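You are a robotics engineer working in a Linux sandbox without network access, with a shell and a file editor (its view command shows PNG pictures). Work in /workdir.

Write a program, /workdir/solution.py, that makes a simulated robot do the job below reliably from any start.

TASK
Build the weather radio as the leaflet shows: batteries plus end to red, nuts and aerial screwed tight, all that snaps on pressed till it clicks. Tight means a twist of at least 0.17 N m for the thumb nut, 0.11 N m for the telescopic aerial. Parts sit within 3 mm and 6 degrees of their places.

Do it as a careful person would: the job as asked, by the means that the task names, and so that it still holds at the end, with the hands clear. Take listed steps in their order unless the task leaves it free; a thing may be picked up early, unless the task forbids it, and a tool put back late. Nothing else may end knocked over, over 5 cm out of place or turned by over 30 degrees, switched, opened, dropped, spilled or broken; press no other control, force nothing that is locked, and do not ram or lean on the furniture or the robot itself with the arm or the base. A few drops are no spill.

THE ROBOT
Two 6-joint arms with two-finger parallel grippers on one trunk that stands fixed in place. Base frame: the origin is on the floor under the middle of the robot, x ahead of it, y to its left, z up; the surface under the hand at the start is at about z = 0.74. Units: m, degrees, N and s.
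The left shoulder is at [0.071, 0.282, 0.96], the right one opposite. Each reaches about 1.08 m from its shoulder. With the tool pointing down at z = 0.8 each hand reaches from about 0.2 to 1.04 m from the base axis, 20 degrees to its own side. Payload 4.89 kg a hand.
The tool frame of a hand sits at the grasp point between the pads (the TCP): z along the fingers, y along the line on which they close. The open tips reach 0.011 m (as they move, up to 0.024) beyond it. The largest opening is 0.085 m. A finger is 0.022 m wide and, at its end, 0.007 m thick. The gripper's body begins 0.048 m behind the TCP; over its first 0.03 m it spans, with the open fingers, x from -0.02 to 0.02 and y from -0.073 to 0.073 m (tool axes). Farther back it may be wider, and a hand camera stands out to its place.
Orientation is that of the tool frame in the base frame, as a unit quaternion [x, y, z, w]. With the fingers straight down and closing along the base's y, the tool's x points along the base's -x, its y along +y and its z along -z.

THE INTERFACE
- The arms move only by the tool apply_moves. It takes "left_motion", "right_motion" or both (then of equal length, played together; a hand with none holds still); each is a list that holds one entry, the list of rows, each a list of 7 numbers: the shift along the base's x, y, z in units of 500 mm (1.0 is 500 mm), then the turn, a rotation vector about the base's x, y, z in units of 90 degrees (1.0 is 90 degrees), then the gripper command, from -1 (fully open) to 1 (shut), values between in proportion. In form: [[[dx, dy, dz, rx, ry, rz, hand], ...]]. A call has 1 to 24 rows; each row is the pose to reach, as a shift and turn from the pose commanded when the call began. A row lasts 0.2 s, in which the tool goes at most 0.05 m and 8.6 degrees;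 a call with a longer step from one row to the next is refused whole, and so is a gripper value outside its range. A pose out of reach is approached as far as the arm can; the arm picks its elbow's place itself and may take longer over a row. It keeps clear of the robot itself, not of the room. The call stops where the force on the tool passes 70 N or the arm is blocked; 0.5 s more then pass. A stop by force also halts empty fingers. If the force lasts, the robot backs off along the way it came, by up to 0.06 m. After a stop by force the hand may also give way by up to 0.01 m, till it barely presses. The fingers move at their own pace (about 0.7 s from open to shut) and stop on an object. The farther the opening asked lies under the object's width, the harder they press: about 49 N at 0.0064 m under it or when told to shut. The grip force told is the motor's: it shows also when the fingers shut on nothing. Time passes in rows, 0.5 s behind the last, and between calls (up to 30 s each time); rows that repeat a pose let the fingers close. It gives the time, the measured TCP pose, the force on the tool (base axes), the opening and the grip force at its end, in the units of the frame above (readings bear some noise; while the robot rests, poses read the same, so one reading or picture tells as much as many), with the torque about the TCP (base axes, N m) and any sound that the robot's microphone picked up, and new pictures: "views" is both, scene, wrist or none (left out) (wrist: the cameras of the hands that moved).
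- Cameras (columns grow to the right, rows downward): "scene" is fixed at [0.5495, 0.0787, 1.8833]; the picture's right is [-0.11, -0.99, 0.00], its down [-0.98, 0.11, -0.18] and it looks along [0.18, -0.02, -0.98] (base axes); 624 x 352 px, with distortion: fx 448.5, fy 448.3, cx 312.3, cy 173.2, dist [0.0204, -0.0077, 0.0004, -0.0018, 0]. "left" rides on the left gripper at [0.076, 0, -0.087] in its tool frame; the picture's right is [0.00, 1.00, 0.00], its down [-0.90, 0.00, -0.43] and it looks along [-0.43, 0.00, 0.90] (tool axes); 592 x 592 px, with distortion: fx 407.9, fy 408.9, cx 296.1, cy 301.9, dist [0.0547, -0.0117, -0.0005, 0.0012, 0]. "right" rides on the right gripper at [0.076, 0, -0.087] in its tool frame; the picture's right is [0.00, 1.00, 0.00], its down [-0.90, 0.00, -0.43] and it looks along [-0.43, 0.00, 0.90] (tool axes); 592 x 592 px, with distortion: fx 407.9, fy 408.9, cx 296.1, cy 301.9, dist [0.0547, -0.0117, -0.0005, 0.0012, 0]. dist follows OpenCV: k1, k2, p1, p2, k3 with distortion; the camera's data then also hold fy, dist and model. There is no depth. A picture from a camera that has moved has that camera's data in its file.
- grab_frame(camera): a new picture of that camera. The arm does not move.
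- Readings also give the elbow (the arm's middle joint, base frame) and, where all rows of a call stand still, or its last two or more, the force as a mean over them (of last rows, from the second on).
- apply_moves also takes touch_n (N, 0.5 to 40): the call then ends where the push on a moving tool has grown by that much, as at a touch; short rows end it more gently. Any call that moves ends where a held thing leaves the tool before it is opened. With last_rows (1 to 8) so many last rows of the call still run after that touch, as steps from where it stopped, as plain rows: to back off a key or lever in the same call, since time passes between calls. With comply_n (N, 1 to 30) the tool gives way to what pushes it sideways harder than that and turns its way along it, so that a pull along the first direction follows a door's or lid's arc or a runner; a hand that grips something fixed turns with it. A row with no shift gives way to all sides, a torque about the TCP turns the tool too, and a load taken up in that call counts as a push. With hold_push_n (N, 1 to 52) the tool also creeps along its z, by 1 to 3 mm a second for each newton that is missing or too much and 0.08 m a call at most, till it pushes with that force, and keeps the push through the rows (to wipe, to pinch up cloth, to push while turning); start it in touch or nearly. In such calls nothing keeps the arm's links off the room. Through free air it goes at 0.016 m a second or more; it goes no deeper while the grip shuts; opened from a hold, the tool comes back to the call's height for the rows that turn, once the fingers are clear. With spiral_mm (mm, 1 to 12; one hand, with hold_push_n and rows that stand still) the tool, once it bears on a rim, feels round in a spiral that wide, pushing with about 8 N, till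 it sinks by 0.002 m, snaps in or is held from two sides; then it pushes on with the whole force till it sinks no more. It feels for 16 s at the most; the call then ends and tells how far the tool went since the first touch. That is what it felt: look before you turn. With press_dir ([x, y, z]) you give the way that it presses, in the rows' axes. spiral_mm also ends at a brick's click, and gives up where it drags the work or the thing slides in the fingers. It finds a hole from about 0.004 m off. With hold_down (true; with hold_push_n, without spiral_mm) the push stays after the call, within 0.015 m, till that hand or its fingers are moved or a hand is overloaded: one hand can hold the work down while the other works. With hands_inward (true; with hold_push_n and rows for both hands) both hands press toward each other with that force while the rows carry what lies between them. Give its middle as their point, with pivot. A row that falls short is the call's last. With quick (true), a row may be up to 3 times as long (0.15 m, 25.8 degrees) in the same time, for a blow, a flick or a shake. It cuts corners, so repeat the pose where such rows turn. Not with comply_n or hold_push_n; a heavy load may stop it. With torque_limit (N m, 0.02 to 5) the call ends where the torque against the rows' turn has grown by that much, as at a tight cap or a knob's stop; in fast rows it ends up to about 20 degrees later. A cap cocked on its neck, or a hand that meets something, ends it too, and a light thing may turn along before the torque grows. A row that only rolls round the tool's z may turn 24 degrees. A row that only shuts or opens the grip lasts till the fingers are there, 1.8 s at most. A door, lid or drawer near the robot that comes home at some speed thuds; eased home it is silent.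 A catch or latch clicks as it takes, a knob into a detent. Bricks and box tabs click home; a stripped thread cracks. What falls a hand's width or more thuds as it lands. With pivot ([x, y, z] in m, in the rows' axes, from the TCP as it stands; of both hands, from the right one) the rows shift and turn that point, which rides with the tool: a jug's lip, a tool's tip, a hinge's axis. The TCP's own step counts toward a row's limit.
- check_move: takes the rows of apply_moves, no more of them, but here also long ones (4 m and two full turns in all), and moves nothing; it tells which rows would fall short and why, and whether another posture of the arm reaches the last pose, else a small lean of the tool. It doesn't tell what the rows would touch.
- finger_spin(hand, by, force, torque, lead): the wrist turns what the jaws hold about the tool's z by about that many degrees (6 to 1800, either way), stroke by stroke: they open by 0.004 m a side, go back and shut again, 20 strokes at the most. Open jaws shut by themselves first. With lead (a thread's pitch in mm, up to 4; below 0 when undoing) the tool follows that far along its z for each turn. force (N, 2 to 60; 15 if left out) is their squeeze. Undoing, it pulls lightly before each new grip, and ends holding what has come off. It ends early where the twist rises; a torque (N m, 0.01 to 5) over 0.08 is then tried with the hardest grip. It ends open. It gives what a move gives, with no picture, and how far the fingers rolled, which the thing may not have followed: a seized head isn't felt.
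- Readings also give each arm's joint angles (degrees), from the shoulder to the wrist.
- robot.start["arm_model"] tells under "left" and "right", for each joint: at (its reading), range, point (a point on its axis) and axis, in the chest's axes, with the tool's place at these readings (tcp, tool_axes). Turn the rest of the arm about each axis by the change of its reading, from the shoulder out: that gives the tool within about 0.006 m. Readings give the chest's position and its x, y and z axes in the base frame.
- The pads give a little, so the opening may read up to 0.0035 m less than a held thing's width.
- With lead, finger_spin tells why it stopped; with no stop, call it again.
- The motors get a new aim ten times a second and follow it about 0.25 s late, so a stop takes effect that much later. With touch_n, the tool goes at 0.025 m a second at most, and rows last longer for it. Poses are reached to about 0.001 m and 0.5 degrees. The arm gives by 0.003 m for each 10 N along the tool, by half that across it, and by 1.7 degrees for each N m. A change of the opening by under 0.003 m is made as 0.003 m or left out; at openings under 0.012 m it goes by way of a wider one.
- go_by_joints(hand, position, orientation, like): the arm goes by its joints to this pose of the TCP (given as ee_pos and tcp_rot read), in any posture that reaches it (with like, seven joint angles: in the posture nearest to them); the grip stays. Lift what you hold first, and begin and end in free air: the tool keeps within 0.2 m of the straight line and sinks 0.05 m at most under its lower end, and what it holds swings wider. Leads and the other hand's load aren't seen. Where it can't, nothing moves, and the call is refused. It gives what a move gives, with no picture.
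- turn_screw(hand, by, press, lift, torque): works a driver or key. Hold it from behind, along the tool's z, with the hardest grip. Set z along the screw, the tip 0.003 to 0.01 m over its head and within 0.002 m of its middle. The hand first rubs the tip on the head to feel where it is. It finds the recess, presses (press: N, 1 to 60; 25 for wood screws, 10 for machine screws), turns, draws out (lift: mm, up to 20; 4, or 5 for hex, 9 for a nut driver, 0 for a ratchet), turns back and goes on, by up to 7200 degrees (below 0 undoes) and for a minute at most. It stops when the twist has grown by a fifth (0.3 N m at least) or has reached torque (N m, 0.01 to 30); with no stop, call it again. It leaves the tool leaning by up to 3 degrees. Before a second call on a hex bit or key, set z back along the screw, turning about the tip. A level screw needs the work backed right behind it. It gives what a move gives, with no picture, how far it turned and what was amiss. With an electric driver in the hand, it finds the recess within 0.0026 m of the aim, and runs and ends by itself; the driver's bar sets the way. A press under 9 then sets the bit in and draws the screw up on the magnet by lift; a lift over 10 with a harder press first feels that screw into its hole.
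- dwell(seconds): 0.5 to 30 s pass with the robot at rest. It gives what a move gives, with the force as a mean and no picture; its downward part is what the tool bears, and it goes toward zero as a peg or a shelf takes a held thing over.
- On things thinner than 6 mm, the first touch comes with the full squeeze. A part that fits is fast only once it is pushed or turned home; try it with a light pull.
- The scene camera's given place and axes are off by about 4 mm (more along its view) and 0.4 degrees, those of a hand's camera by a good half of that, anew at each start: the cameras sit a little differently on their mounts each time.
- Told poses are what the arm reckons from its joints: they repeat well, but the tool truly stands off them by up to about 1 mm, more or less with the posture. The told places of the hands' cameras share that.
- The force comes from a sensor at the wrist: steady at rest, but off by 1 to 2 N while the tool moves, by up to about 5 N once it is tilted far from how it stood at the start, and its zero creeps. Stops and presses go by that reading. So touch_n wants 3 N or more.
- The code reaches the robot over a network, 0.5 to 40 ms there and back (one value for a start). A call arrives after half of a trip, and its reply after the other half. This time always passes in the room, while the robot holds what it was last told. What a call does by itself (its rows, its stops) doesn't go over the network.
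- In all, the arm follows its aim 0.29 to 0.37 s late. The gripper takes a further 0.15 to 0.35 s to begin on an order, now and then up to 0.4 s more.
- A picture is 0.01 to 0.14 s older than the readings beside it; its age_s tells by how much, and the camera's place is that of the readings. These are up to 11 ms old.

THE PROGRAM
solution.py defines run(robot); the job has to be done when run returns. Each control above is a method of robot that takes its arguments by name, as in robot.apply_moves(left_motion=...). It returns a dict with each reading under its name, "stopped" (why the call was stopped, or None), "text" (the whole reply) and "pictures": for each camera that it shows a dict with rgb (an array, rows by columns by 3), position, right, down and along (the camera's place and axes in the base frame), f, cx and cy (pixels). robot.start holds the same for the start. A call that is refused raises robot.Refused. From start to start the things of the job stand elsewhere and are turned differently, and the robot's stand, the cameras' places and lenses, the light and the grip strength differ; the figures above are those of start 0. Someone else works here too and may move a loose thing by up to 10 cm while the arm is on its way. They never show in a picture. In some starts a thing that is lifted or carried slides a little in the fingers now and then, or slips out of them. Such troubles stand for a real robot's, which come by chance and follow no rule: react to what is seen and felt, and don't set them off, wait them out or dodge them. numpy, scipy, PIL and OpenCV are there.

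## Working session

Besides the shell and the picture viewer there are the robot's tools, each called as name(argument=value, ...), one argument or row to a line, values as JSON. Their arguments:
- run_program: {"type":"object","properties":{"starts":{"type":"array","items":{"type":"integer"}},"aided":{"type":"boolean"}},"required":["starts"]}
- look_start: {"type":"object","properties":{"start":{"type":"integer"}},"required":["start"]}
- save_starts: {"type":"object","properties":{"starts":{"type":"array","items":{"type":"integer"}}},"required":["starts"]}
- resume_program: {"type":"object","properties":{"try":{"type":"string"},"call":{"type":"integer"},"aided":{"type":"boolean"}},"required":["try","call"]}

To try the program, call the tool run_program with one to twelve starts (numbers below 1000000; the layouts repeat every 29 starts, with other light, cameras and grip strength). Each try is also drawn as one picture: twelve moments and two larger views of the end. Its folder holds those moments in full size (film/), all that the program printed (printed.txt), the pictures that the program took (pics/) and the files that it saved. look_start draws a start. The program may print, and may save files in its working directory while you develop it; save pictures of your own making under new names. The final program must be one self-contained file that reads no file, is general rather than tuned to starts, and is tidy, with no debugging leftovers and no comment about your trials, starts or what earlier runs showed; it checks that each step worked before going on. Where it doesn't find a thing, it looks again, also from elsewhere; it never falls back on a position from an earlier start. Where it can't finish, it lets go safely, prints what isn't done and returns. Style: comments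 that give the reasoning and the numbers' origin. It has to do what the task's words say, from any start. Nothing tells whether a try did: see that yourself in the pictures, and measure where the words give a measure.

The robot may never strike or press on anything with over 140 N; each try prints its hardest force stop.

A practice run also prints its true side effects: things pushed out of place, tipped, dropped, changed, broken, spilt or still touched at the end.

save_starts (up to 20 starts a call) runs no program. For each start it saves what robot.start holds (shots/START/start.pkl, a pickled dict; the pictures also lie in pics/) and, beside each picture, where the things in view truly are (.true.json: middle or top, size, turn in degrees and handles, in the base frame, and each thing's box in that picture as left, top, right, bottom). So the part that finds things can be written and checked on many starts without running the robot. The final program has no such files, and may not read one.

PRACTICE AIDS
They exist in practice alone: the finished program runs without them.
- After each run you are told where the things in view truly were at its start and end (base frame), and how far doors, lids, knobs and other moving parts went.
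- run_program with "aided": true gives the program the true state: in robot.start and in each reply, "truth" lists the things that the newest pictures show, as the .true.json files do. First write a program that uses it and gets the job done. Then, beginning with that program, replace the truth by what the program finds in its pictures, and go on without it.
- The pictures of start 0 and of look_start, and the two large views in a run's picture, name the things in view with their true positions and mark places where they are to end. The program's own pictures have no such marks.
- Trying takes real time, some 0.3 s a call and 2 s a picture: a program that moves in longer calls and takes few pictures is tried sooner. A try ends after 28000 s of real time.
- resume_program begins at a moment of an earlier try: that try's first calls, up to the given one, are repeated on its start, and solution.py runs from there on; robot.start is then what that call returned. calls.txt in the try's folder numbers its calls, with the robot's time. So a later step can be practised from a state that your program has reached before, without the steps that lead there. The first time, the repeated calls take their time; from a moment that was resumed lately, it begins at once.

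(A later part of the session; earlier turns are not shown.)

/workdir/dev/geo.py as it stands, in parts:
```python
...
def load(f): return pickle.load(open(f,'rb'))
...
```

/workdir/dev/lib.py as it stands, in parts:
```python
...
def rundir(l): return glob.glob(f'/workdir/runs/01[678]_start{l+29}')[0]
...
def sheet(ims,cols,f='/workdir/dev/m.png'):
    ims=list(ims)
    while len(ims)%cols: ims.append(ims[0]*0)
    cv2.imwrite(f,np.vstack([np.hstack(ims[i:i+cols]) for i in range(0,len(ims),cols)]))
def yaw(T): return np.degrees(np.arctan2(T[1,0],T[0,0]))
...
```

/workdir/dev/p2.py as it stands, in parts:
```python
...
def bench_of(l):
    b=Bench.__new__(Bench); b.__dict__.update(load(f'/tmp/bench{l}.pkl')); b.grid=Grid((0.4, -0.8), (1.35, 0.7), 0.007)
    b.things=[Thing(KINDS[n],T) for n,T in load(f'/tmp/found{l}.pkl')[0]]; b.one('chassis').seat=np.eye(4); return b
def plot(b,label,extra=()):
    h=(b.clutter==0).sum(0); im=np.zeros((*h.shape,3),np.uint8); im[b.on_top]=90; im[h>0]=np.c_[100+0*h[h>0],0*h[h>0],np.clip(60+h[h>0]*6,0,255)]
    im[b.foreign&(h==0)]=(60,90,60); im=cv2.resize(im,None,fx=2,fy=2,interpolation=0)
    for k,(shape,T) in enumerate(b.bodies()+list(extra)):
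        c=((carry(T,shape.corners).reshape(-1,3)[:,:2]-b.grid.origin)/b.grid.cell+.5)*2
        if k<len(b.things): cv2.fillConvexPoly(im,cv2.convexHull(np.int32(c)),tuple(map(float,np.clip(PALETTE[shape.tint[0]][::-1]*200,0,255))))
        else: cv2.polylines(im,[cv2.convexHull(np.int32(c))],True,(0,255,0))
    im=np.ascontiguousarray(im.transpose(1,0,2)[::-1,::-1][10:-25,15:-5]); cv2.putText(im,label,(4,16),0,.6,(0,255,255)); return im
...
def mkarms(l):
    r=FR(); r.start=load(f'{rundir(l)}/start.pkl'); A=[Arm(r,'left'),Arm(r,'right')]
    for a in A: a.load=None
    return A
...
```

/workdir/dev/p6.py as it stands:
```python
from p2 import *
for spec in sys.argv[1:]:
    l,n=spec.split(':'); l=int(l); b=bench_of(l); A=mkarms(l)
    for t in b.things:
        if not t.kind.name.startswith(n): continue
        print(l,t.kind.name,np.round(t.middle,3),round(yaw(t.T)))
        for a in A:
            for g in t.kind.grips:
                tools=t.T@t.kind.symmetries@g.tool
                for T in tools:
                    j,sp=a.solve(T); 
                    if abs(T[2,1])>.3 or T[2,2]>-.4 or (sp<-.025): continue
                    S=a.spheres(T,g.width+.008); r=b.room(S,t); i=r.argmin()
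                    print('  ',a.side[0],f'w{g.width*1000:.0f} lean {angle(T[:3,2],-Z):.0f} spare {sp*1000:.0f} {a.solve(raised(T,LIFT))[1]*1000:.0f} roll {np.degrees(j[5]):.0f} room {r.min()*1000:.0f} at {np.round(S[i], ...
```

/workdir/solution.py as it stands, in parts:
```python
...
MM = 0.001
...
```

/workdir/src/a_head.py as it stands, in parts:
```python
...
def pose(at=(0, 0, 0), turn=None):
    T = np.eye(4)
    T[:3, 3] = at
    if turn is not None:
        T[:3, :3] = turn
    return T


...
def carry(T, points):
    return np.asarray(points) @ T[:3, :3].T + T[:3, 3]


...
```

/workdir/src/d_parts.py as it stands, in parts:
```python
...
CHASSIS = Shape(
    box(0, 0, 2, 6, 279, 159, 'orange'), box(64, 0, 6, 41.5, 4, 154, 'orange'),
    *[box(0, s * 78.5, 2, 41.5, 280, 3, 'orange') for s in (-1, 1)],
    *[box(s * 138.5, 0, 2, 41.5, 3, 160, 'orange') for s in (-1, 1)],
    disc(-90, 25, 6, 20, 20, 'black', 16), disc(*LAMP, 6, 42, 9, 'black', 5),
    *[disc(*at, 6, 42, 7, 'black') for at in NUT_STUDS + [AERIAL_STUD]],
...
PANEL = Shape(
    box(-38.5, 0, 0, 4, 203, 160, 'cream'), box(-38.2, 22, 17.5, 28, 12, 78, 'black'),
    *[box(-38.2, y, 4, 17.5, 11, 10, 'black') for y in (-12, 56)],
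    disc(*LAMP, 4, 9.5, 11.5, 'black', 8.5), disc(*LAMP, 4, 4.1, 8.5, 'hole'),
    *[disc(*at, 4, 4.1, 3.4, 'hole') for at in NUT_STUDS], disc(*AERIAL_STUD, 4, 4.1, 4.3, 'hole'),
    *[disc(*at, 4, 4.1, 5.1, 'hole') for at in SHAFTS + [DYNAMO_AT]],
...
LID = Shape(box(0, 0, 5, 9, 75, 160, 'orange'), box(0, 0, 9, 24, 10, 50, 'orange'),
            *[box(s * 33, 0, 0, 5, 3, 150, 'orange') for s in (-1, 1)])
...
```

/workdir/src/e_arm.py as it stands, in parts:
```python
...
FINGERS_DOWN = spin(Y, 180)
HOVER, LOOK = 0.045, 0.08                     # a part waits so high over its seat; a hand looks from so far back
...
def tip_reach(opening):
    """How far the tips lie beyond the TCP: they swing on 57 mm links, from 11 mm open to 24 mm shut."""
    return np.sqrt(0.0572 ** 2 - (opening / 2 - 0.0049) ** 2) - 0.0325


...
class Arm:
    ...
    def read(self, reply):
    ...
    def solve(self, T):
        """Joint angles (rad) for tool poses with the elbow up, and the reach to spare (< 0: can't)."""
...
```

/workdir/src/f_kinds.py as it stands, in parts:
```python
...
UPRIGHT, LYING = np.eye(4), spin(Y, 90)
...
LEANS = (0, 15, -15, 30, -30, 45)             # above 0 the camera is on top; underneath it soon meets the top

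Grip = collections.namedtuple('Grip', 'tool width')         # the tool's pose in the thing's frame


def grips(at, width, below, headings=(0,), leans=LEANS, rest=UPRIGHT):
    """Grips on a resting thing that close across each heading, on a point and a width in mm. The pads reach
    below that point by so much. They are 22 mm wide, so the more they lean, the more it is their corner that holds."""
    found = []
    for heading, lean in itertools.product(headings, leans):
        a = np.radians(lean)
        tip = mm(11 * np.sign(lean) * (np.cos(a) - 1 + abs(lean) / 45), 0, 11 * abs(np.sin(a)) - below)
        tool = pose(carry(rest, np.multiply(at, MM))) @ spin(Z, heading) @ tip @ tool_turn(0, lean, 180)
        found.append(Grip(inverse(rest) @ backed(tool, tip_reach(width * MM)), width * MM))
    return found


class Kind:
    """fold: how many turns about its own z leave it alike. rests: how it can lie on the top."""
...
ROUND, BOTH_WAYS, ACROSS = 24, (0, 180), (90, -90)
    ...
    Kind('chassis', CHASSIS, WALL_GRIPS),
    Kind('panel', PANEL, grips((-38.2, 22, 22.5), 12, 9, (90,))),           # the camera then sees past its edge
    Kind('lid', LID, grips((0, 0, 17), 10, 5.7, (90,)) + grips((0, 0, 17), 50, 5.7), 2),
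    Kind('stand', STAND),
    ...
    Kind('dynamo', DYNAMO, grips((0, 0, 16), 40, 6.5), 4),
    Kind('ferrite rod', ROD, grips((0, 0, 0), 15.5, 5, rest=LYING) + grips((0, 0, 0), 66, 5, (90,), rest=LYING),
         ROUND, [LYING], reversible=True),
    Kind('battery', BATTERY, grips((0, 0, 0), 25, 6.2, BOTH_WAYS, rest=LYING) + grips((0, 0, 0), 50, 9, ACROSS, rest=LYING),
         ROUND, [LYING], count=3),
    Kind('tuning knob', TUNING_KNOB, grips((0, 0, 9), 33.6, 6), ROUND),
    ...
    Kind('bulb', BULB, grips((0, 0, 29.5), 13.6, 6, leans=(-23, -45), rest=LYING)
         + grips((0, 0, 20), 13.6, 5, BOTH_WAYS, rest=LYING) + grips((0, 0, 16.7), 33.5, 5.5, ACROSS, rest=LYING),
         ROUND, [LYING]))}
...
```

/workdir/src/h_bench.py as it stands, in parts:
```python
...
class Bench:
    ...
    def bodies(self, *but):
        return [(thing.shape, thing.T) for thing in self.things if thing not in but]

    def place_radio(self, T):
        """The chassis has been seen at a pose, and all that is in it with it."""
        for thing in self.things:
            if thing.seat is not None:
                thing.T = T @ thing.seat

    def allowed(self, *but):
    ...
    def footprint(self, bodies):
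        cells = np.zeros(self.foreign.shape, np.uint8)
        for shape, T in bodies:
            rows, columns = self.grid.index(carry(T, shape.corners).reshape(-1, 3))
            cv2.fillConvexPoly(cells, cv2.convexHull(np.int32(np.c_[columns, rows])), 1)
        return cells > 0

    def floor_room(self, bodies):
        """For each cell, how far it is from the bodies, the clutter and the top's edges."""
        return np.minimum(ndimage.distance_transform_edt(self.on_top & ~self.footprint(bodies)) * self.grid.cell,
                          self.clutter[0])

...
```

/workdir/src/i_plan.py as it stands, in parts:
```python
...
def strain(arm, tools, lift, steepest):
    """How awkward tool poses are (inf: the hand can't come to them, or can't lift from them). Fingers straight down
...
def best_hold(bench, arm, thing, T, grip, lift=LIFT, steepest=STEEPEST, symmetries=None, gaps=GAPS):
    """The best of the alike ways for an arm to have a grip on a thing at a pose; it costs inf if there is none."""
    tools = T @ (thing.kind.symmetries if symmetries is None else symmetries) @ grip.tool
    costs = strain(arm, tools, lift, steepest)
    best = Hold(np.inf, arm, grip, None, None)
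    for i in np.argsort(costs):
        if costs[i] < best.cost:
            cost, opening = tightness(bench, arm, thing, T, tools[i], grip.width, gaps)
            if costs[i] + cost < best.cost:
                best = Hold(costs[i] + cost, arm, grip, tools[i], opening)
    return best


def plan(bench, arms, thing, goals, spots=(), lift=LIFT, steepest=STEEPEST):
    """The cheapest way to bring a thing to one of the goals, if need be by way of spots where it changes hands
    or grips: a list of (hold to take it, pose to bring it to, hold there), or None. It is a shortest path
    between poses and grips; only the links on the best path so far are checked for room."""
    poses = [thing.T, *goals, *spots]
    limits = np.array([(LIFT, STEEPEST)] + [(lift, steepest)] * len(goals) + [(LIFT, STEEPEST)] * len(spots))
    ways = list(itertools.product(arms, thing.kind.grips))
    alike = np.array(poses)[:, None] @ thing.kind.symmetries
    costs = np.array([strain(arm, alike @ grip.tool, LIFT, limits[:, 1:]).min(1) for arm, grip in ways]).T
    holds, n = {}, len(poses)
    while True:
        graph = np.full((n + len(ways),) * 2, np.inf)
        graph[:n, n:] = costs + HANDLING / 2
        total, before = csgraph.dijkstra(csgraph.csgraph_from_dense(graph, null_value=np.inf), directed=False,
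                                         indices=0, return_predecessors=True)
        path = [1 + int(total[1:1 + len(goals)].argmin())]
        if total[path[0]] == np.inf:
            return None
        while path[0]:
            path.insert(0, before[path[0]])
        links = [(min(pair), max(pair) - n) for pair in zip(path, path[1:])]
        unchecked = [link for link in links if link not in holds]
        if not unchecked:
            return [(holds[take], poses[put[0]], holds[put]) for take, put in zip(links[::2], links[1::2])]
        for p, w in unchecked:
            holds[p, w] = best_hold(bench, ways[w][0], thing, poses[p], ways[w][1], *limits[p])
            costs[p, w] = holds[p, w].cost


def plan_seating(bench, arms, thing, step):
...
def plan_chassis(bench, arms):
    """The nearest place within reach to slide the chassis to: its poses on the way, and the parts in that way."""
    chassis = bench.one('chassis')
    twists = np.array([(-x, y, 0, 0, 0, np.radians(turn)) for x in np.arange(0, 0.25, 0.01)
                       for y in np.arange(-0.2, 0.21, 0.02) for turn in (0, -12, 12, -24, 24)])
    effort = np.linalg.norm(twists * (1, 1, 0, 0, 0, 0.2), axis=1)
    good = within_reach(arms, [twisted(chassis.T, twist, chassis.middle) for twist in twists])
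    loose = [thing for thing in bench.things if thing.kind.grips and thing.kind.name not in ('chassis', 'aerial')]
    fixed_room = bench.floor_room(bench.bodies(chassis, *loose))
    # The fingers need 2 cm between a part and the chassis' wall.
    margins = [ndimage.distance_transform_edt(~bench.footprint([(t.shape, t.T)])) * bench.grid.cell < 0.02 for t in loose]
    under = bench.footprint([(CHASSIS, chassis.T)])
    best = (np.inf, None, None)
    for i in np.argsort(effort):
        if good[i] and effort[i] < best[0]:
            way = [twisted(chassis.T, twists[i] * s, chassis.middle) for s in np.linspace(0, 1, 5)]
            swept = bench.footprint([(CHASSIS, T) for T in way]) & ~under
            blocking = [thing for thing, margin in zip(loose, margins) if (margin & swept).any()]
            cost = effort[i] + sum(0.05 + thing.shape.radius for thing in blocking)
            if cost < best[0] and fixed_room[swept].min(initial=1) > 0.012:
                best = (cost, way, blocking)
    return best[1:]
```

```bash
cd /workdir && cut -c1-260 runs/013_start0/printed.txt | head -50; echo ------; cut -c1-200 runs/015_start0/printed.txt | head -50; echo -----; cut -c1-330 runs/010_start0/printed.txt | head -40
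```

```text
panel [-0.5  0.2 -0.2] [ 0.  -0.   0.1] 0.7777208164845643
  grip: [ 664.  -247.8  856.8] F [-0.3 -0.4  0.1] tq [0.08, -0.02, 0.03] w 0.008
  inhand [ 0.2  0.6 -0.3] [ 0.4 -0.7  0. ] 0.47
  touch: [0.3 0.6 3.3] F [-1.  -0.1  0.8] tq [0.07, -0.14, 0.02] w 0.008 stopped in row 7 (left hand): touch
  push: [0.3 0.5 3.3] F [-1.5  2.   5.6] tq [0.12, -0.06, 0.0] w 0.008
  turn60: [0.2 0.4 3.2] F [-1.3  1.7  4. ] tq [0.11, -0.08, 0.06] w 0.008
  turn60: [-0.   0.5  3. ] F [-0.9 -0.2  3.9] tq [0.11, 0.0, 0.03] w 0.008
  turn60: [-0.   0.4  2.8] F [-1.9  2.6  4.5] tq [-0.15, -0.04, 0.04] w 0.008 left hand out of reach, approached as far as the arm can: row 3 (row 3: joint 6 at its end (1 is at the shoulder); short by 0.0 m and 1.0 degrees)
  relax: [-0.1  0.4  2.8] F [-1.3  2.2  0.6] tq [-0.12, -0.13, 0.02] w 0.008
  spin: [-0.1  0.6  0.9] F [-0.6 -0.5  0.1] tq [0.11, -0.07, 0.01] w 0.0136 fingers rolled: 880.0 strokes: 6
{'name': 'telescopic aerial', 'centre': [0.877, 0.167, 0.853], 'size': [0.018, 0.018, 0.134], 'yaw': -17.0, 'tilt': 0, 'foot_top_z': [0.786, 0.92]}
  spin: [0.3 1.  1.2] F [-0.6 -0.7  0.2] tq [0.12, -0.06, 0.0] w 0.0136 fingers rolled: 468.0 strokes: 9
{'name': 'telescopic aerial', 'centre': [0.877, 0.167, 0.853], 'size': [0.018, 0.018, 0.134], 'yaw': -60.0, 'tilt': 0, 'foot_top_z': [0.786, 0.92]}
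  spin: [0.1 0.  0.2] F [-0.6 -0.7  0. ] tq [0.11, -0.06, 0.02] w 0.0136 fingers rolled: 790.0 strokes: 5
{'name': 'telescopic aerial', 'centre': [0.877, 0.167, 0.853], 'size': [0.018, 0.018, 0.134], 'yaw': -62.0, 'tilt': 0, 'foot_top_z': [0.786, 0.92]}
  spin: [2.7 1.  0.9] F [-0.7 -0.3 -0.2] tq [0.05, -0.1, 0.01] w 0.0132 fingers rolled: 181.0 strokes: 5 stopped: the twist at the wrist rose to the torque asked for
{'name': 'telescopic aerial', 'centre': [0.88, 0.168, 0.853], 'size': [0.018, 0.018, 0.134], 'yaw': -63.0, 'tilt': 0, 'foot_top_z': [0.786, 0.92]}
  shut: [2.7 1.  0.9] F [-0.4 -0.6 -0.2] tq [0.06, -0.06, 0.02] w 0.008
  twist: [2.7 1.1 0.9] F [-0.7 -0.3  0.1] tq [0.1, -0.05, 0.06] w 0.008
  twist: [2.7 1.2 0.9] F [-0.3 -0.5  0.8] tq [0.11, -0.03, 0.14] w 0.0076
  twist: [2.6 1.2 0.9] F [-0.8 -0.1  0. ] tq [0.06, -0.08, 0.12] w 0.008
  twist: [2.7 1.3 0.9] F [-0.8 -0.3  0.3] tq [0.09, -0.08, 0.09] w 0.008
  twist: [2.7 1.3 0.9] F [-0.4 -0.7  0. ] tq [0.14, -0.03, 0.09] w 0.008
  twist: [2.7 1.4 0.9] F [-0.5 -0.6  0.1] tq [0.11, -0.07, 0.12] w 0.008
{'name': 'telescopic aerial', 'centre': [0.88, 0.168, 0.853], 'size': [0.018, 0.018, 0.134], 'yaw': -63.0, 'tilt': 0, 'foot_top_z': [0.786, 0.92]}
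  open: [2.7 1.4 0.8] F [-0.6 -0.9 -0.2] tq [0.13, -0.08, 0.02] w 0.0204
  ball: [ 2.8  1.1 32.6] F [-0.5 -0.6 -0.6] tq [0.12, -0.08, -0.02] w 0.0084
  twist: [ 2.9  1.2 32.6] F [-0.6 -0.4 -0.2] tq [0.09, -0.09, 0.13] w 0.0088
  twist: [ 2.9  1.2 32.6] F [-0.7 -0.3 -0.3] tq [0.1, -0.11, 0.1] w 0.0088
  twist: [ 3.1  1.  32.6] F [ 0.1 -0.6 -0.3] tq [0.14, -0.11, 0.1] w 0.0088
  twist: [ 3.1  1.1 32.6] F [-0.8 -0.4  0.1] tq [0.08, -0.12, 0.12] w 0.0088
  twist: [ 3.2  1.1 32.6] F [-0.6 -0.6  0.2] tq [0.09, -0.07, 0.12] w 0.0088
  twist: [ 3.2  1.2 32.6] F [-0.6  0.7  0. ] tq [0.1, -0.06, 0.07] w 0.0088
{'name': 'telescopic aerial', 'centre': [0.88, 0.168, 0.853], 'size': [0.018, 0.018, 0.134], 'yaw': -63.0, 'tilt': 0, 'foot_top_z': [0.786, 0.92]}
------
  free: [880.  167.4 813.6] F [2.9 0.6 2.2] tq [0.16, 0.47, -0.27] w 0.04
  shut: [879.8 167.8 813.6] F [2.3 0.8 1.8] tq [0.18, 0.34, -0.35] w 0.0176
  twist: [880.3 168.  813.7] F [2.8 0.5 1.4] tq [-0.03, 0.48, -0.02] w 0.0176
-9.53031185330861 -69.0
  twist: [880.7 167.2 813.8] F [ 6.  -0.9  1.7] tq [0.21, 0.35, -0.23] w 0.0172
-19.457676088954106 -69.0
  twist: [880.1 168.1 813.9] F [ 3.7 -0.8  1.8] tq [0.23, 0.27, 0.02] w 0.0176
-29.32297826922574 -71.0
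  open: [880.1 168.1 813.9] F [ 3.5 -0.4  0.9] tq [0.17, 0.32, -0.37] w 0.0295
  free: [879.9 168.1 813.1] F [2.8 0.7 1.2] tq [0.1, 0.38, -0.3] w 0.0295
  shut: [879.9 168.1 813.2] F [3.4 0.6 2.3] tq [0.06, 0.35, -0.24] w 0.0172
  twist: [880.6 167.4 813.1] F [ 6.3 -0.4  2.3] tq [0.34, 0.31, 0.12] w 0.0176
-9.300515839815544 -74.0
  twist: [880.5 166.8 813.4] F [7.3 0.2 2.5] tq [0.28, 0.23, -0.14] w 0.0172
-19.643527624934777 -74.0
  twist: [880.6 166.8 813.4] F [3.2 0.  1.3] tq [0.19, 0.25, -0.03] w 0.0172
-29.53503186131491 -74.0
  open: [880.6 166.9 813.4] F [ 2.9 -0.2  0.9] tq [0.17, 0.27, -0.33] w 0.0295
  free: [880.6 167.3 812.8] F [3.1 0.5 1.5] tq [0.13, 0.44, -0.3] w 0.0295
  shut: [880.6 167.5 812.7] F [3.3 0.9 1.5] tq [0.15, 0.22, -0.22] w 0.0176
  twist: [880.9 167.1 812.7] F [ 5.3 -1.7  1.2] tq [0.15, 0.41, 0.04] w 0.0172
-9.343378247049706 -74.0
  twist: [880.6 166.5 813. ] F [ 6.4 -2.2  1.3] tq [0.31, 0.19, -0.23] w 0.0176
-19.75050854575827 -74.0
  twist: [880.5 167.  812.9] F [ 7.1 -1.3  1. ] tq [0.22, 0.22, -0.11] w 0.0172
-29.533738549679814 -75.0
  open: [880.5 167.  812.8] F [ 3.7 -0.2  0.9] tq [0.17, 0.32, -0.42] w 0.0295
  free: [806.9 169.3 813.4] F [-0.4 -1.1  0.5] tq [0.15, -0.03, 0.02] w 0.0396
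  shut: [806.9 168.9 813.3] F [-0.6 -2.   0.8] tq [-0.08, 0.0, 0.15] w 0.0248
  twist: [806.9 169.  813.3] F [-0.6 -0.7  0.4] tq [0.04, -0.09, 0.38] w 0.0248
  twist: [806.9 169.  813.3] F [-0.6 -1.   0.5] tq [0.2, -0.05, 0.32] w 0.0248
-5.38722027947833 39.0
  twist: [806.9 169.  813.3] F [-0.8 -0.8  0.8] tq [0.13, -0.06, 0.28] w 0.0248
  twist: [806.9 169.1 813.2] F [-0.6 -0.4  1.2] tq [0.15, -0.04, 0.22] w 0.0248
-11.592193572316805 39.0
  twist: [806.9 169.1 813.2] F [-0.5 -0.6  0.5] tq [0.08, -0.07, 0.16] w 0.0248
  twist: [806.9 169.1 813.2] F [-0.5 -0.8  0.5] tq [0.23, -0.07, 0.14] w 0.0244
-17.71882900810085 39.0
  twist: [806.9 169.1 813.2] F [-1.1 -1.   0.6] tq [0.07, -0.09, 0.23] w 0.0244
  twist: [807.  169.2 813.2] F [-0.8 -0.7  0.4] tq [0.14, -0.08, 0.26] w 0.0248
-23.765477917852703 39.0
  twist: [807.  169.2 813.2] F [-0.5 -0.8  0.6] tq [0.01, 0.0, 0.28] w 0.0248
  twist: [807.  169.2 813.2] F [-0.3 -1.   0.6] tq [0.13, 0.0, 0.37] w 0.0248
-29.54536843557889 39.0
-----
nut1
  fit [-0.2 -0.4 -0.3] [-0. -0. -0.] 0.85
  grip: [ 733.9 -200.6  767.4] F [0.  0.1 0.5] tq [0.01, 0.01, 0.0] w 0.0244
  inhand [ 0.3 -0.3  0.1] [-0.  -0.2 -0. ] 0.73
  touch: [ 0.4  0.1 10.2] F [-0.5 -1.  -0.1] tq [0.04, 0.05, -0.01] w 0.0244 stopped in row 8 (right hand): touch
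  push: [ 0.2 -0.1  5.8] F [-1.5 -1.1  6. ] tq [-0.02, 0.11, -0.01] w 0.0244
  turn60: [ 0.1 -0.   5.6] F [-3.2 -3.7  3.8] tq [-0.09, -0.12, 0.02] w 0.0244
  turn60: [-0.   0.1  5.4] F [-1.6 -1.1  5.4] tq [0.0, 0.11, 0.02] w 0.0244
  turn60: [0.1 0.3 5.3] F [-1.4 -1.   5.4] tq [0.0, 0.14, 0.02] w 0.0244
  relax: [0.1 0.3 5.3] F [0.2 0.  0.7] tq [-0.01, 0.07, 0.03] w 0.0244
  spin: [ 0.1 -0.2  4.3] F [0.2 0.  0. ] tq [-0.01, 0.05, 0.0] w 0.036 fingers rolled: 360.0 strokes: 3
time_s: 405.8
left_ee_pos: [0.4498, 0.4492, 1.0499]
left_tcp_rot: [0.001, 1.0, 0.002, 0.0]
left_force: [-0.4, -0.3, 0.1]
left_mean force: [-0.29, -0.42, 0.09]
left_wrist_torque: [0.04, -0.03, 0.01]
left_grip_width: 0.03
left_grasp_force: 0.1
left_joint angles: [-24.2, -16.0, 0.0, 117.3, 101.3, 90.2, -24.4]
left_elbow: [-0.044, 0.3647, 1.368]
right_ee_pos: [0.8019, -0.0007, 0.8178]
right_tcp_rot: [0.571, 0.821, -0.004, 0.004]
right_force: [0.2, 0.0, 0.0]
right_mean force: [-0.1, -0.2, -0.04]
right_wrist_torque: [-0.01, 0.05, 0.0]
right_grip_width: 0.036
right_grasp_force: 0.1
right_joint angles: [20.6, 59.8, 0.0, 47.1, 106.8, 90.6, 90.3]
right_elbow: [0.4011, -0.2841, 1.1743]
chest position: [-0.0001, 0.0, 0.9599]
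chest axes: [[1.0, 0.0, 0.0], [0.0, 1.0, 0.0], [0.0, 0.0, 1.0]]
fingers rolled: 360.0
strokes: 3
{'name': 'thumb nut', 'centre': [0.802, 0.001, 0.798], 'size': [0.025, 0.025, 0.016], 'yaw': -53.0, 'tilt': 0, 'foot_top_z': [0.79, 0.806]}
  spin: [ 0.2 -0.2  3.8] F [-0.1 -0.5  0.2] tq [0.06, 0.01, -0.01] w 0.036 fingers rolled: 360.0 strokes: 3

{'name': 'thumb nut', 'centre': [0.802, 0.001, 0.797], 'size': [0.025, 0.025, 0.016], 'yaw': -53.0, 'tilt': 0, 'foot_top_z': [0.789, 0.805]}
  spin: [0.3 0.1 3.3] F [0.5 0.1 0. ] tq [-0.03, 0.11, 0.0] w 0.036 fingers rolled: 360.0 strokes: 3
```

```bash
cd /workdir/dev && export OPENBLAS_NUM_THREADS=1 && python p6.py 22:loud | head -30; python - <<'E'
from p2 import *
s=load(f'{rundir(0)}/start.pkl'); print([ (k,type(v).__name__) for k,v in s.items()]); print(s['truth'] if not isinstance(s['truth'],list) else s['truth'][:3])
p=load(f'{rundir(0)}/left_s0.pkl'); print(p.keys())
ims=[]
for l in (12,16,17,22,27,28):
    b=bench_of(l); A=mkarms(l); way,bl=plan_chassis(b,A); print(l,[t.kind.name for t in bl]); ims.append(cv2.resize(plot(b,str(l),[(CHASSIS,way[-1])]),None,fx=1.5,fy=1.5,interpolation=0))
sheet(ims,3)
E
```

```text
22 loudspeaker [ 0.816 -0.345  0.756] 3
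   l w54 lean 45 spare -17 -15 roll 149 room 24 at [ 0.68  -0.124  0.892  0.062] low 0.0204
   l w54 lean 45 spare -5 -3 roll 163 room 7 at [ 0.655 -0.15   0.884  0.062] low 0.0204
   r w54 lean 0 spare 167 164 roll -158 room 30 at [ 0.819 -0.38   0.763  0.004] low 0.0195
   r w54 lean 0 spare 167 164 roll -143 room 30 at [ 0.828 -0.377  0.763  0.004] low 0.0195
   r w54 lean 0 spare 167 164 roll -128 room 30 at [ 0.836 -0.373  0.763  0.004] low 0.0195
   r w54 lean 0 spare 167 164 roll -113 room 30 at [ 0.843 -0.367  0.763  0.004] low 0.0195
   r w54 lean 0 spare 167 164 roll -98 room 30 at [ 0.848 -0.359  0.763  0.004] low 0.0195
   r w54 lean 0 spare 167 164 roll -83 room 30 at [ 0.85  -0.35   0.763  0.004] low 0.0195
   r w54 lean 0 spare 167 164 roll -68 room 30 at [ 0.851 -0.341  0.763  0.004] low 0.0195
   r w54 lean 0 spare 167 164 roll -53 room 30 at [ 0.849 -0.332  0.763  0.004] low 0.0195
   r w54 lean 0 spare 167 164 roll -38 room 30 at [ 0.844 -0.324  0.763  0.004] low 0.0195
   r w54 lean 0 spare 167 164 roll -23 room 30 at [ 0.838 -0.318  0.763  0.004] low 0.0195
   r w54 lean 0 spare 167 164 roll -8 room 30 at [ 0.83  -0.313  0.763  0.004] low 0.0195
   r w54 lean 0 spare 167 164 roll 7 room 30 at [ 0.822 -0.31   0.763  0.004] low 0.0195
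   r w54 lean 0 spare 167 164 roll 22 room 30 at [ 0.812 -0.31   0.763  0.004] low 0.0195
   r w54 lean 0 spare 167 164 roll 37 room 30 at [ 0.804 -0.312  0.763  0.004] low 0.0195
   r w54 lean 0 spare 167 164 roll 52 room 30 at [ 0.795 -0.316  0.763  0.004] low 0.0195
   r w54 lean 0 spare 167 164 roll 67 room 30 at [ 0.789 -0.322  0.763  0.004] low 0.0195
   r w54 lean 0 spare 167 164 roll 82 room 30 at [ 0.784 -0.33   0.763  0.004] low 0.0195
   r w54 lean 0 spare 167 164 roll 97 room 30 at [ 0.781 -0.339  0.763  0.004] low 0.0195
   r w54 lean 0 spare 167 164 roll 112 room 30 at [ 0.781 -0.348  0.763  0.004] low 0.0195
   r w54 lean 0 spare 167 164 roll 127 room 30 at [ 0.783 -0.357  0.763  0.004] low 0.0195
   r w54 lean 0 spare 167 164 roll 142 room 30 at [ 0.787 -0.365  0.763  0.004] low 0.0195
   r w54 lean 0 spare 167 164 roll 157 room 30 at [ 0.793 -0.372  0.763  0.004] low 0.0195
   r w54 lean 15 spare 230 228 roll -157 room 30 at [ 0.821 -0.379  0.764  0.004] low 0.0202
   r w54 lean 15 spare 224 222 roll -141 room 30 at [ 0.83  -0.376  0.764  0.004] low 0.0202
   r w54 lean 15 spare 214 212 roll -125 room 30 at [ 0.837 -0.372  0.764  0.004] low 0.0202
   r w54 lean 15 spare 201 199 roll -109 room 30 at [ 0.844 -0.365  0.764  0.004] low 0.0202
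   r w54 lean 15 spare 185 182 roll -93 room 30 at [ 0.848 -0.357  0.764  0.004] low 0.0202
[('stopped', 'NoneType'), ('text', 'str'), ('time_s', 'float'), ('left_ee_pos', 'list'), ('left_tcp_rot', 'list'), ('left_force', 'list'), ('left_wrist_torque', 'list'), ('left_grip_width', 'float'), ('left_grasp_force', 'float'), ('left_joint angles', 'list'), ('left_elbow', 'list'), ('right_ee_pos', 'list'), ('right_tcp_rot', 'list'), ('right_force', 'list'), ('right_wrist_torque', 'list'), ('right_grip_width', 'float'), ('right_grasp_force', 'float'), ('right_joint angles', 'list'), ('right_elbow', 'list'), ('chest position', 'list'), ('chest axes', 'list'), ('truth', 'list'), ('pictures', 'dict'), ('arm_model', 'dict')]
[{'name': 'radio chassis', 'centre': [0.815, 0.045, 0.769], 'size': [0.28, 0.16, 0.058], 'yaw': -90.0, 'tilt': 0, 'foot_top_z': [0.74, 0.798]}, {'name': 'loudspeaker', 'centre': [0.684, 0.011, 0.756], 'size': [0.054, 0.054, 0.033], 'yaw': -25.0, 'tilt': 0, 'foot_top_z': [0.74, 0.773]}, {'name': 'dynamo', 'centre': [0.741, -0.285, 0.766], 'size': [0.04, 0.04, 0.053], 'yaw': 19.0, 'tilt': 0, 'foot_top_z': [0.74, 0.793]}]
dict_keys(['position', 'right', 'down', 'along', 'f', 'cx', 'cy', 'fy', 'dist', 'model', 'age_s', 'rgb', 'T', 'opening', 'truth', 'side'])
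12 []
16 []
17 ['ferrite rod', 'tuning knob', 'crank']
22 ['tuner board', 'bulb']
27 ['panel', 'tuner board', 'cap']
28 ['dynamo']Exception ignored on flushing sys.stdout:
BrokenPipeError: [Errno 32] Broken pipe
```

View /workdir/dev/m.png

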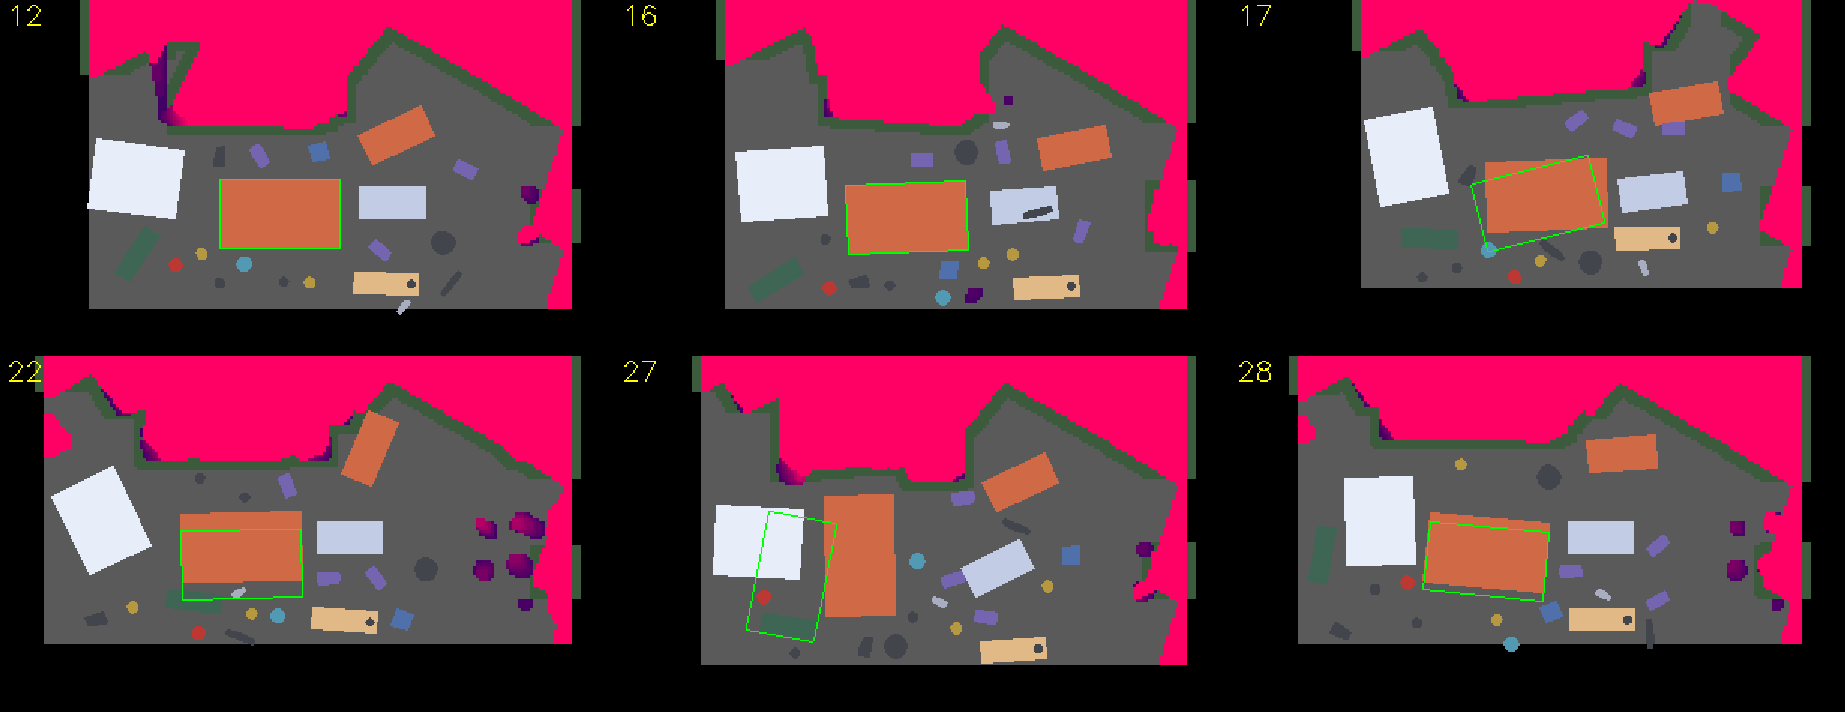

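```bash
cd /workdir/dev && export OPENBLAS_NUM_THREADS=1 && python - <<'E'
from p2 import *
for l in range(29):
    b=bench_of(l); A=mkarms(l); c=b.one('chassis').T
    out=[]
    for s in STEPS:
        p=carry(c,s.seat[:3,3]+(s.kind.grips[0].tool[2,3]*s.seat[2,2]+HOVER+.01)*Z)
        sp=max(a.solve(pose(p)@FINGERS_DOWN)[1] for a in A)
        if sp<.005: out.append(f'{s.kind.name[:5]}{"*" if s.twist else ""} {sp*1000:.0f}')
    print(l,np.round(c[:2,3],2),round(yaw(c)),' '.join(out))
E
```

```text
0 [0.82 0.04] -90 
1 [0.91 0.04] 92 tuner -69 ferri 3 batte -10 panel -19 thumb* -15 thumb* -11 tunin -60 small -56 small -71 bulb -51 cap -52
2 [0.88 0.05] -90 dynam -18 batte -14 crank -24 aeria* -18
3 [0.79 0.01] -83 
4 [ 0.81 -0.12] -80 
5 [ 0.79 -0.02] -92 
6 [0.87 0.09] -90 batte -23 crank 3 aeria* 2
7 [0.85 0.05] -90 crank -0
8 [ 0.81 -0.1 ] -90 aeria* -17
9 [0.94 0.03] -84 dynam -83 louds -24 ferri -54 batte 4 batte -37 batte -79 panel -48 lid -44 thumb* -50 tunin -7 crank -88 bulb -7 cap -8 aeria* -69
10 [0.82 0.09] -90 
11 [ 0.92 -0.03] 91 dynam 2 tuner -49 batte -43 batte -3 panel -29 lid -10 thumb* 2 thumb* -46 tunin -70 small -38 small -52 crank -4 bulb -85 cap -87
12 [ 0.82 -0.  ] -90 
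13 [0.84 0.07] 2 batte -46 batte -28 batte -12 lid -35 bulb -9 cap -10
14 [ 0.9  -0.03] -92 dynam -29 louds -20 ferri -47 batte -2 panel -13 crank -35 aeria* -68
15 [ 0.8  -0.03] -94 
16 [ 0.81 -0.03] -88 
17 [ 0.86 -0.09] -88 louds -3 aeria* -45
18 [ 0.8 -0. ] -89 
19 [0.82 0.1 ] -90 
20 [0.81 0.09] -88 
21 [ 0.8 -0. ] -89 
22 [0.87 0.08] -89 dynam 3 batte -23 crank -3 aeria* -1
23 [ 0.82 -0.1 ] -90 aeria* -17
24 [ 0.82 -0.  ] -90 
25 [0.83 0.09] 3 batte -22 batte -5 lid -11
26 [ 0.81 -0.  ] -88 
27 [0.85 0.08] -179 louds -34 thumb* -56 small -18 aeria* -100
28 [0.86 0.05] -95 dynam 2 crank -4 aeria* -11
```

```bash
cd /workdir && python - <<'E'
import re
def sub(f,a,b,n=1):
    s=open(f).read(); assert a in s,(f,a); open(f,'w').write(s.replace(a,b) if n==0 else s.replace(a,b,n))
f='src/f_kinds.py'
sub(f,"Grip = collections.namedtuple('Grip', 'tool width')         # the tool's pose in the thing's frame",
      "# The tool's pose in the thing's frame, and how much worse the grip is than the best one for that thing.\nGrip = collections.namedtuple('Grip', 'tool width cost', defaults=[0])")
sub(f,"leans=LEANS, rest=UPRIGHT):","leans=LEANS, rest=UPRIGHT, cost=0):")
sub(f,"tip_reach(width * MM)), width * MM))","tip_reach(width * MM)), width * MM, cost))")
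sub(f,"""    Kind('panel', PANEL, grips((-38.2, 22, 22.5), 12, 9, (90,))),           # the camera then sees past its edge
    Kind('lid', LID, grips((0, 0, 17), 10, 5.7, (90,)) + grips((0, 0, 17), 50, 5.7), 2),""",
"""    # Held the first way round, the panel lets the camera see past its edge.
    Kind('panel', PANEL, grips((-38.2, 22, 22.5), 12, 9, (90,)) + grips((-38.2, 22, 22.5), 12, 9, (-90,), cost=0.8)),
    Kind('lid', LID, grips((0, 0, 17), 10, 5.7, (90,)) + grips((0, 0, 17), 50, 5.7, cost=0.2)
         + [grip for y in (55, -55) for grip in grips((0, y, 7), 75, 5, (90,), cost=1)], 2),""")
sub(f,"grips((0, 0, 0), 66, 5, (90,), rest=LYING),","grips((0, 0, 0), 66, 5, (90,), rest=LYING, cost=0.4),")
sub(f,"""grips((0, 0, 0), 25, 6.2, BOTH_WAYS, rest=LYING) + grips((0, 0, 0), 50, 9, ACROSS, rest=LYING),
         ROUND, [LYING], count=3),""","""grips((0, 0, 0), 25, 6.2, BOTH_WAYS, rest=LYING)
         + grips((0, 0, 0), 50, 9, ACROSS, rest=LYING, cost=0.4), ROUND, [LYING], count=3),""")
sub(f,"grips((0, 0, 16.7), 33.5, 5.5, ACROSS, rest=LYING),","grips((0, 0, 16.7), 33.5, 5.5, ACROSS, rest=LYING, cost=0.6),")
f='src/i_plan.py'
sub(f,"    costs = strain(arm, tools, lift, steepest)\n","    costs = strain(arm, tools, lift, steepest) + grip.cost\n")
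sub(f,"limits[:, 1:]).min(1) for arm, grip in ways]).T","limits[:, 1:]).min(1) + grip.cost for arm, grip in ways]).T")
sub(f,"    holds, n = {}, len(poses)\n    while True:","    holds, n = {}, len(poses)\n    while goals:")
sub(f,"            costs[p, w] = holds[p, w].cost\n","            costs[p, w] = holds[p, w].cost\n    return None\n")
sub(f,"for turn in (0, -12, 12, -24, 24)])","for turn in (0, -12, 12, -24, 24, -45, 45)])")
sub(f,"""    fixed_room = bench.floor_room(bench.bodies(chassis, *loose))
""","""    free = bench.on_top & (bench.clutter[0] > 0.012) & ~ndimage.binary_dilation(
        bench.footprint(bench.bodies(*bench.radio(), *loose)), iterations=2)
""")
sub(f,"if thing.kind.grips and thing.kind.name not in ('chassis', 'aerial')]","if thing.kind.grips and thing.seat is None and thing.kind.name != 'aerial']")
sub(f,"sum(0.05 + thing.shape.radius for thing in blocking)","sum(0.05 + 25 * thing.shape.radius ** 2 for thing in blocking)")
sub(f,"fixed_room[swept].min(initial=1) > 0.012","free[swept].all()")
f='src/h_bench.py'
sub(f,'''    def place_radio(self, T):
        """The chassis has been seen at a pose, and all that is in it with it."""
        for thing in self.things:
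            if thing.seat is not None:
                thing.T = T @ thing.seat
''','''    def radio(self):
        """The chassis and all that is in it."""
        return [thing for thing in self.things if thing.seat is not None]

    def place_radio(self, T):
        for thing in self.radio():
            thing.T = T @ thing.seat
''')
E
cd dev; export OPENBLAS_NUM_THREADS=1; (python p5.py 0 2 6 8 9 12 13 15 > /tmp/a.txt 2>&1 &  python p5.py 16 17 20 21 22 23 24 27 28 > /tmp/b.txt 2>&1; wait); cat /tmp/a.txt /tmp/b.txt
```

```text
0 9s n=19 | batte l21/25:2.3>l15/25:0.8 | crank l45/44:1.3>l45/44:1.3 l0/22:0.0>l0/22:0.0 | bulb r45/14:1.8>r45/14:1.3
2 8s n=22 | clear tunin l0/34:0.0>l0/34:0.0 | clear bulb r0/14:0.0>r0/14:0.0 | drag l0/3:0.0>l0/3:0.0 | batte r30/25:0.7>r30/25:0.6 r0/25:0.0>r0/25:0.7 | lid NOPLAN | thumb l30/25:0.6>l30/25:0.6 l0/25:0.0>l0/25:0.0 | crank l45/44:1.3>l45/44:1.3 l0/22:0.0>l0/22:0.2 | bulb r45/14:1.3>r45/14:1.3
6 11s n=26 | clear thumb l0/25:0.0>l0/25:0.0 | clear thumb l0/25:0.0>l0/25:0.0 | drag l0/3:0.0>l0/3:0.0 | louds r30/54:0.6>r30/54:0.6 l0/54:0.2>l0/54:0.1 | batte r15/25:0.5>r15/25:0.1 r0/25:0.0>r0/25:0.6 | batte r0/50:0.4>r0/50:0.4 r0/25:0.0>r0/25:0.8 | lid r45/50:1.6>r45/50:1.5 r0/10:0.0>r0/10:0.0 | crank l0/44:0.0>l0/44:0.0 l45/44:1.3>l45/44:1.3 l0/22:0.0>l0/22:0.1 | bulb r23/14:0.6>r67/14:3.3
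8 9s n=20 | drag r0/3:0.0>r0/3:0.0 | lid r30/75:1.9>r30/75:1.7 r0/10:0.1>r0/10:0.0 | crank l45/44:1.3>l45/44:1.3 r0/22:0.0>r0/22:0.0 | bulb r23/14:0.7>r67/14:2.9
9 8s n=24 | clear tuner l0/18:0.0>l0/18:0.0 | clear tunin r0/34:0.0>r0/34:0.0 | clear thumb l0/25:0.0>l0/25:0.0 | clear small l0/22:0.0>l0/22:0.0 | drag l0/3:0.0>l0/3:0.0 | lid r30/75:1.8>r30/75:1.6 r0/10:0.0>r0/10:0.0 | thumb missing | crank l45/44:1.3>l45/44:1.3 l0/22:0.0>l0/22:0.1 | bulb r45/14:1.3>r45/14:1.3 | aeria r0/8:0.0>r0/8:0.0 l0/8:0.0>l0/8:0.2
12 9s n=21 | batte r30/25:0.7>r30/25:0.6 r0/25:0.0>r0/25:0.6 | crank l45/44:1.4>l45/44:1.3 r0/22:0.0>r0/22:0.0 | NOROUTE-put | bulb r0/14:0.4>r0/14:0.0 r45/14:1.3>r45/14:1.3
13 7s n=24 | clear crank l0/44:0.0>l0/44:0.0 | clear thumb l0/25:0.0>l0/25:0.0 | drag l0/3:0.0>l0/3:0.0 | batte r0/25:0.2>r0/25:0.0 l0/25:0.0>l0/25:0.6 | batte r15/50:0.5>r0/50:0.4 l0/25:0.0>l0/25:0.6 | lid r15/10:0.1>r15/10:0.1 l15/10:0.4>l15/10:0.1 | crank l30/44:0.6>l60/44:2.3 l0/22:0.0>l0/22:0.0 | bulb r45/14:1.3>r45/14:1.3
15 5s n=20 | crank l15/44:0.1>l15/44:0.1 l45/44:1.3>l45/44:1.3 r0/22:0.0>r0/22:0.0 | bulb r45/14:1.3>r45/14:1.3
16 9s n=20 | ferri NOPLAN | batte r15/50:0.5>r0/50:0.4 r0/25:0.0>r0/25:0.6 | crank l45/44:1.3>l45/44:1.3 r0/22:0.0>r0/22:0.0 | bulb r15/34:0.8>r0/34:0.6 r45/14:1.3>r45/14:1.3
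17 12s n=25 | clear ferri r0/66:0.4>r0/66:0.4 | clear tunin l0/34:0.0>l0/34:0.0 | clear crank l0/44:0.1>l0/44:0.0 | drag r0/3:0.0>r0/3:0.0 | dynam r30/40:0.6>r30/40:0.6 r0/40:0.0>r0/40:0.4 | batte r15/25:1.8>r0/25:0.4 | batte r15/25:1.8>r0/25:0.6 | batte r30/50:1.0>r0/50:0.4 r0/25:0.0>r0/25:0.6 | panel l0/12:0.0>l0/12:0.0 l15/12:0.1>l15/12:0.2 | lid NOPLAN | crank l0/44:0.0>l0/44:0.0 l45/44:1.3>l45/44:1.3 r0/22:0.0>r0/22:0.0 | bulb r45/14:1.5>r45/14:1.3
20 7s n=19 | batte l15/25:1.7>l0/25:0.8 | crank l45/44:1.6>l45/44:1.3 l0/22:0.0>l0/22:0.0 | bulb l23/14:0.5>l67/14:2.9
21 9s n=20 | batte r15/25:1.7>r0/25:0.6 | batte r21/25:2.0>r15/25:0.7 | small l30/22:0.6>l30/22:0.6 l0/22:0.0>l0/22:0.0 | crank r30/44:0.7>r60/44:2.3 r0/22:0.0>r0/22:0.0 | bulb r23/14:0.3>r67/14:3.2
22 10s n=24 | clear tuner l0/28:0.0>l0/28:0.0 | clear bulb l0/14:0.5>l0/14:0.0 | drag l0/3:0.0>l0/3:0.0 | louds NOPLAN | batte r30/25:0.7>r30/25:0.6 r0/25:0.0>r0/25:0.8 | lid r45/75:2.4>r45/75:2.3 r0/10:0.0>r0/10:0.0 | small l30/22:0.6>l30/22:0.6 l0/22:0.0>l0/22:0.0 | small l30/22:0.6>l30/22:0.6 l0/22:0.0>l0/22:0.0 | crank l30/44:0.6>l60/44:2.3 l0/22:0.0>l0/22:0.0 | bulb l45/14:1.3>l45/14:1.3
23 7s n=20 | drag r0/3:0.0>r0/3:0.0 | dynam r30/40:0.7>r30/40:0.6 r0/40:0.0>r0/40:0.4 | tuner r30/18:0.6>r30/18:0.6 r0/18:0.0>r0/18:0.4 | batte r15/25:1.7>r0/25:0.6 | lid NOPLAN | crank l45/44:1.3>l45/44:1.3 r0/22:0.0>r0/22:0.0 | bulb r23/14:0.8>r67/14:2.9
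24 9s n=21 | batte l15/50:0.5>l0/50:0.4 r0/25:0.0>r0/25:0.6 | crank l45/44:1.3>l45/44:1.3 r0/22:0.0>r0/22:0.0 | bulb r23/14:0.3>r67/14:2.9 | aeria r0/8:0.0>r0/8:0.0 l0/8:0.0>l0/8:0.1
27 9s n=23 | clear louds r0/54:0.0>r0/54:0.0 | clear tunin r0/34:0.0>r0/34:0.0 | clear crank l0/16:0.0>l0/16:0.0 | clear small r0/22:0.0>r0/22:0.0 | drag l0/3:0.0>l0/3:0.0 | batte r15/25:1.9>r0/25:0.6 | crank l45/44:1.3>l45/44:1.3 l0/22:0.0>l0/22:0.0 | bulb r23/14:0.3>r67/14:2.9
28 6s n=21 | clear dynam r0/40:0.0>r0/40:0.0 | drag r0/3:0.0>r0/3:0.0 | louds r30/54:0.6>r30/54:0.6 l0/54:0.0>l0/54:0.1 | lid NOPLAN | thumb l45/25:1.4>l45/25:1.3 l0/25:0.0>l0/25:0.0 | crank l45/44:1.3>l45/44:1.3 l0/22:0.0>l0/22:0.1 | bulb r23/14:0.4>r67/14:3.1
```

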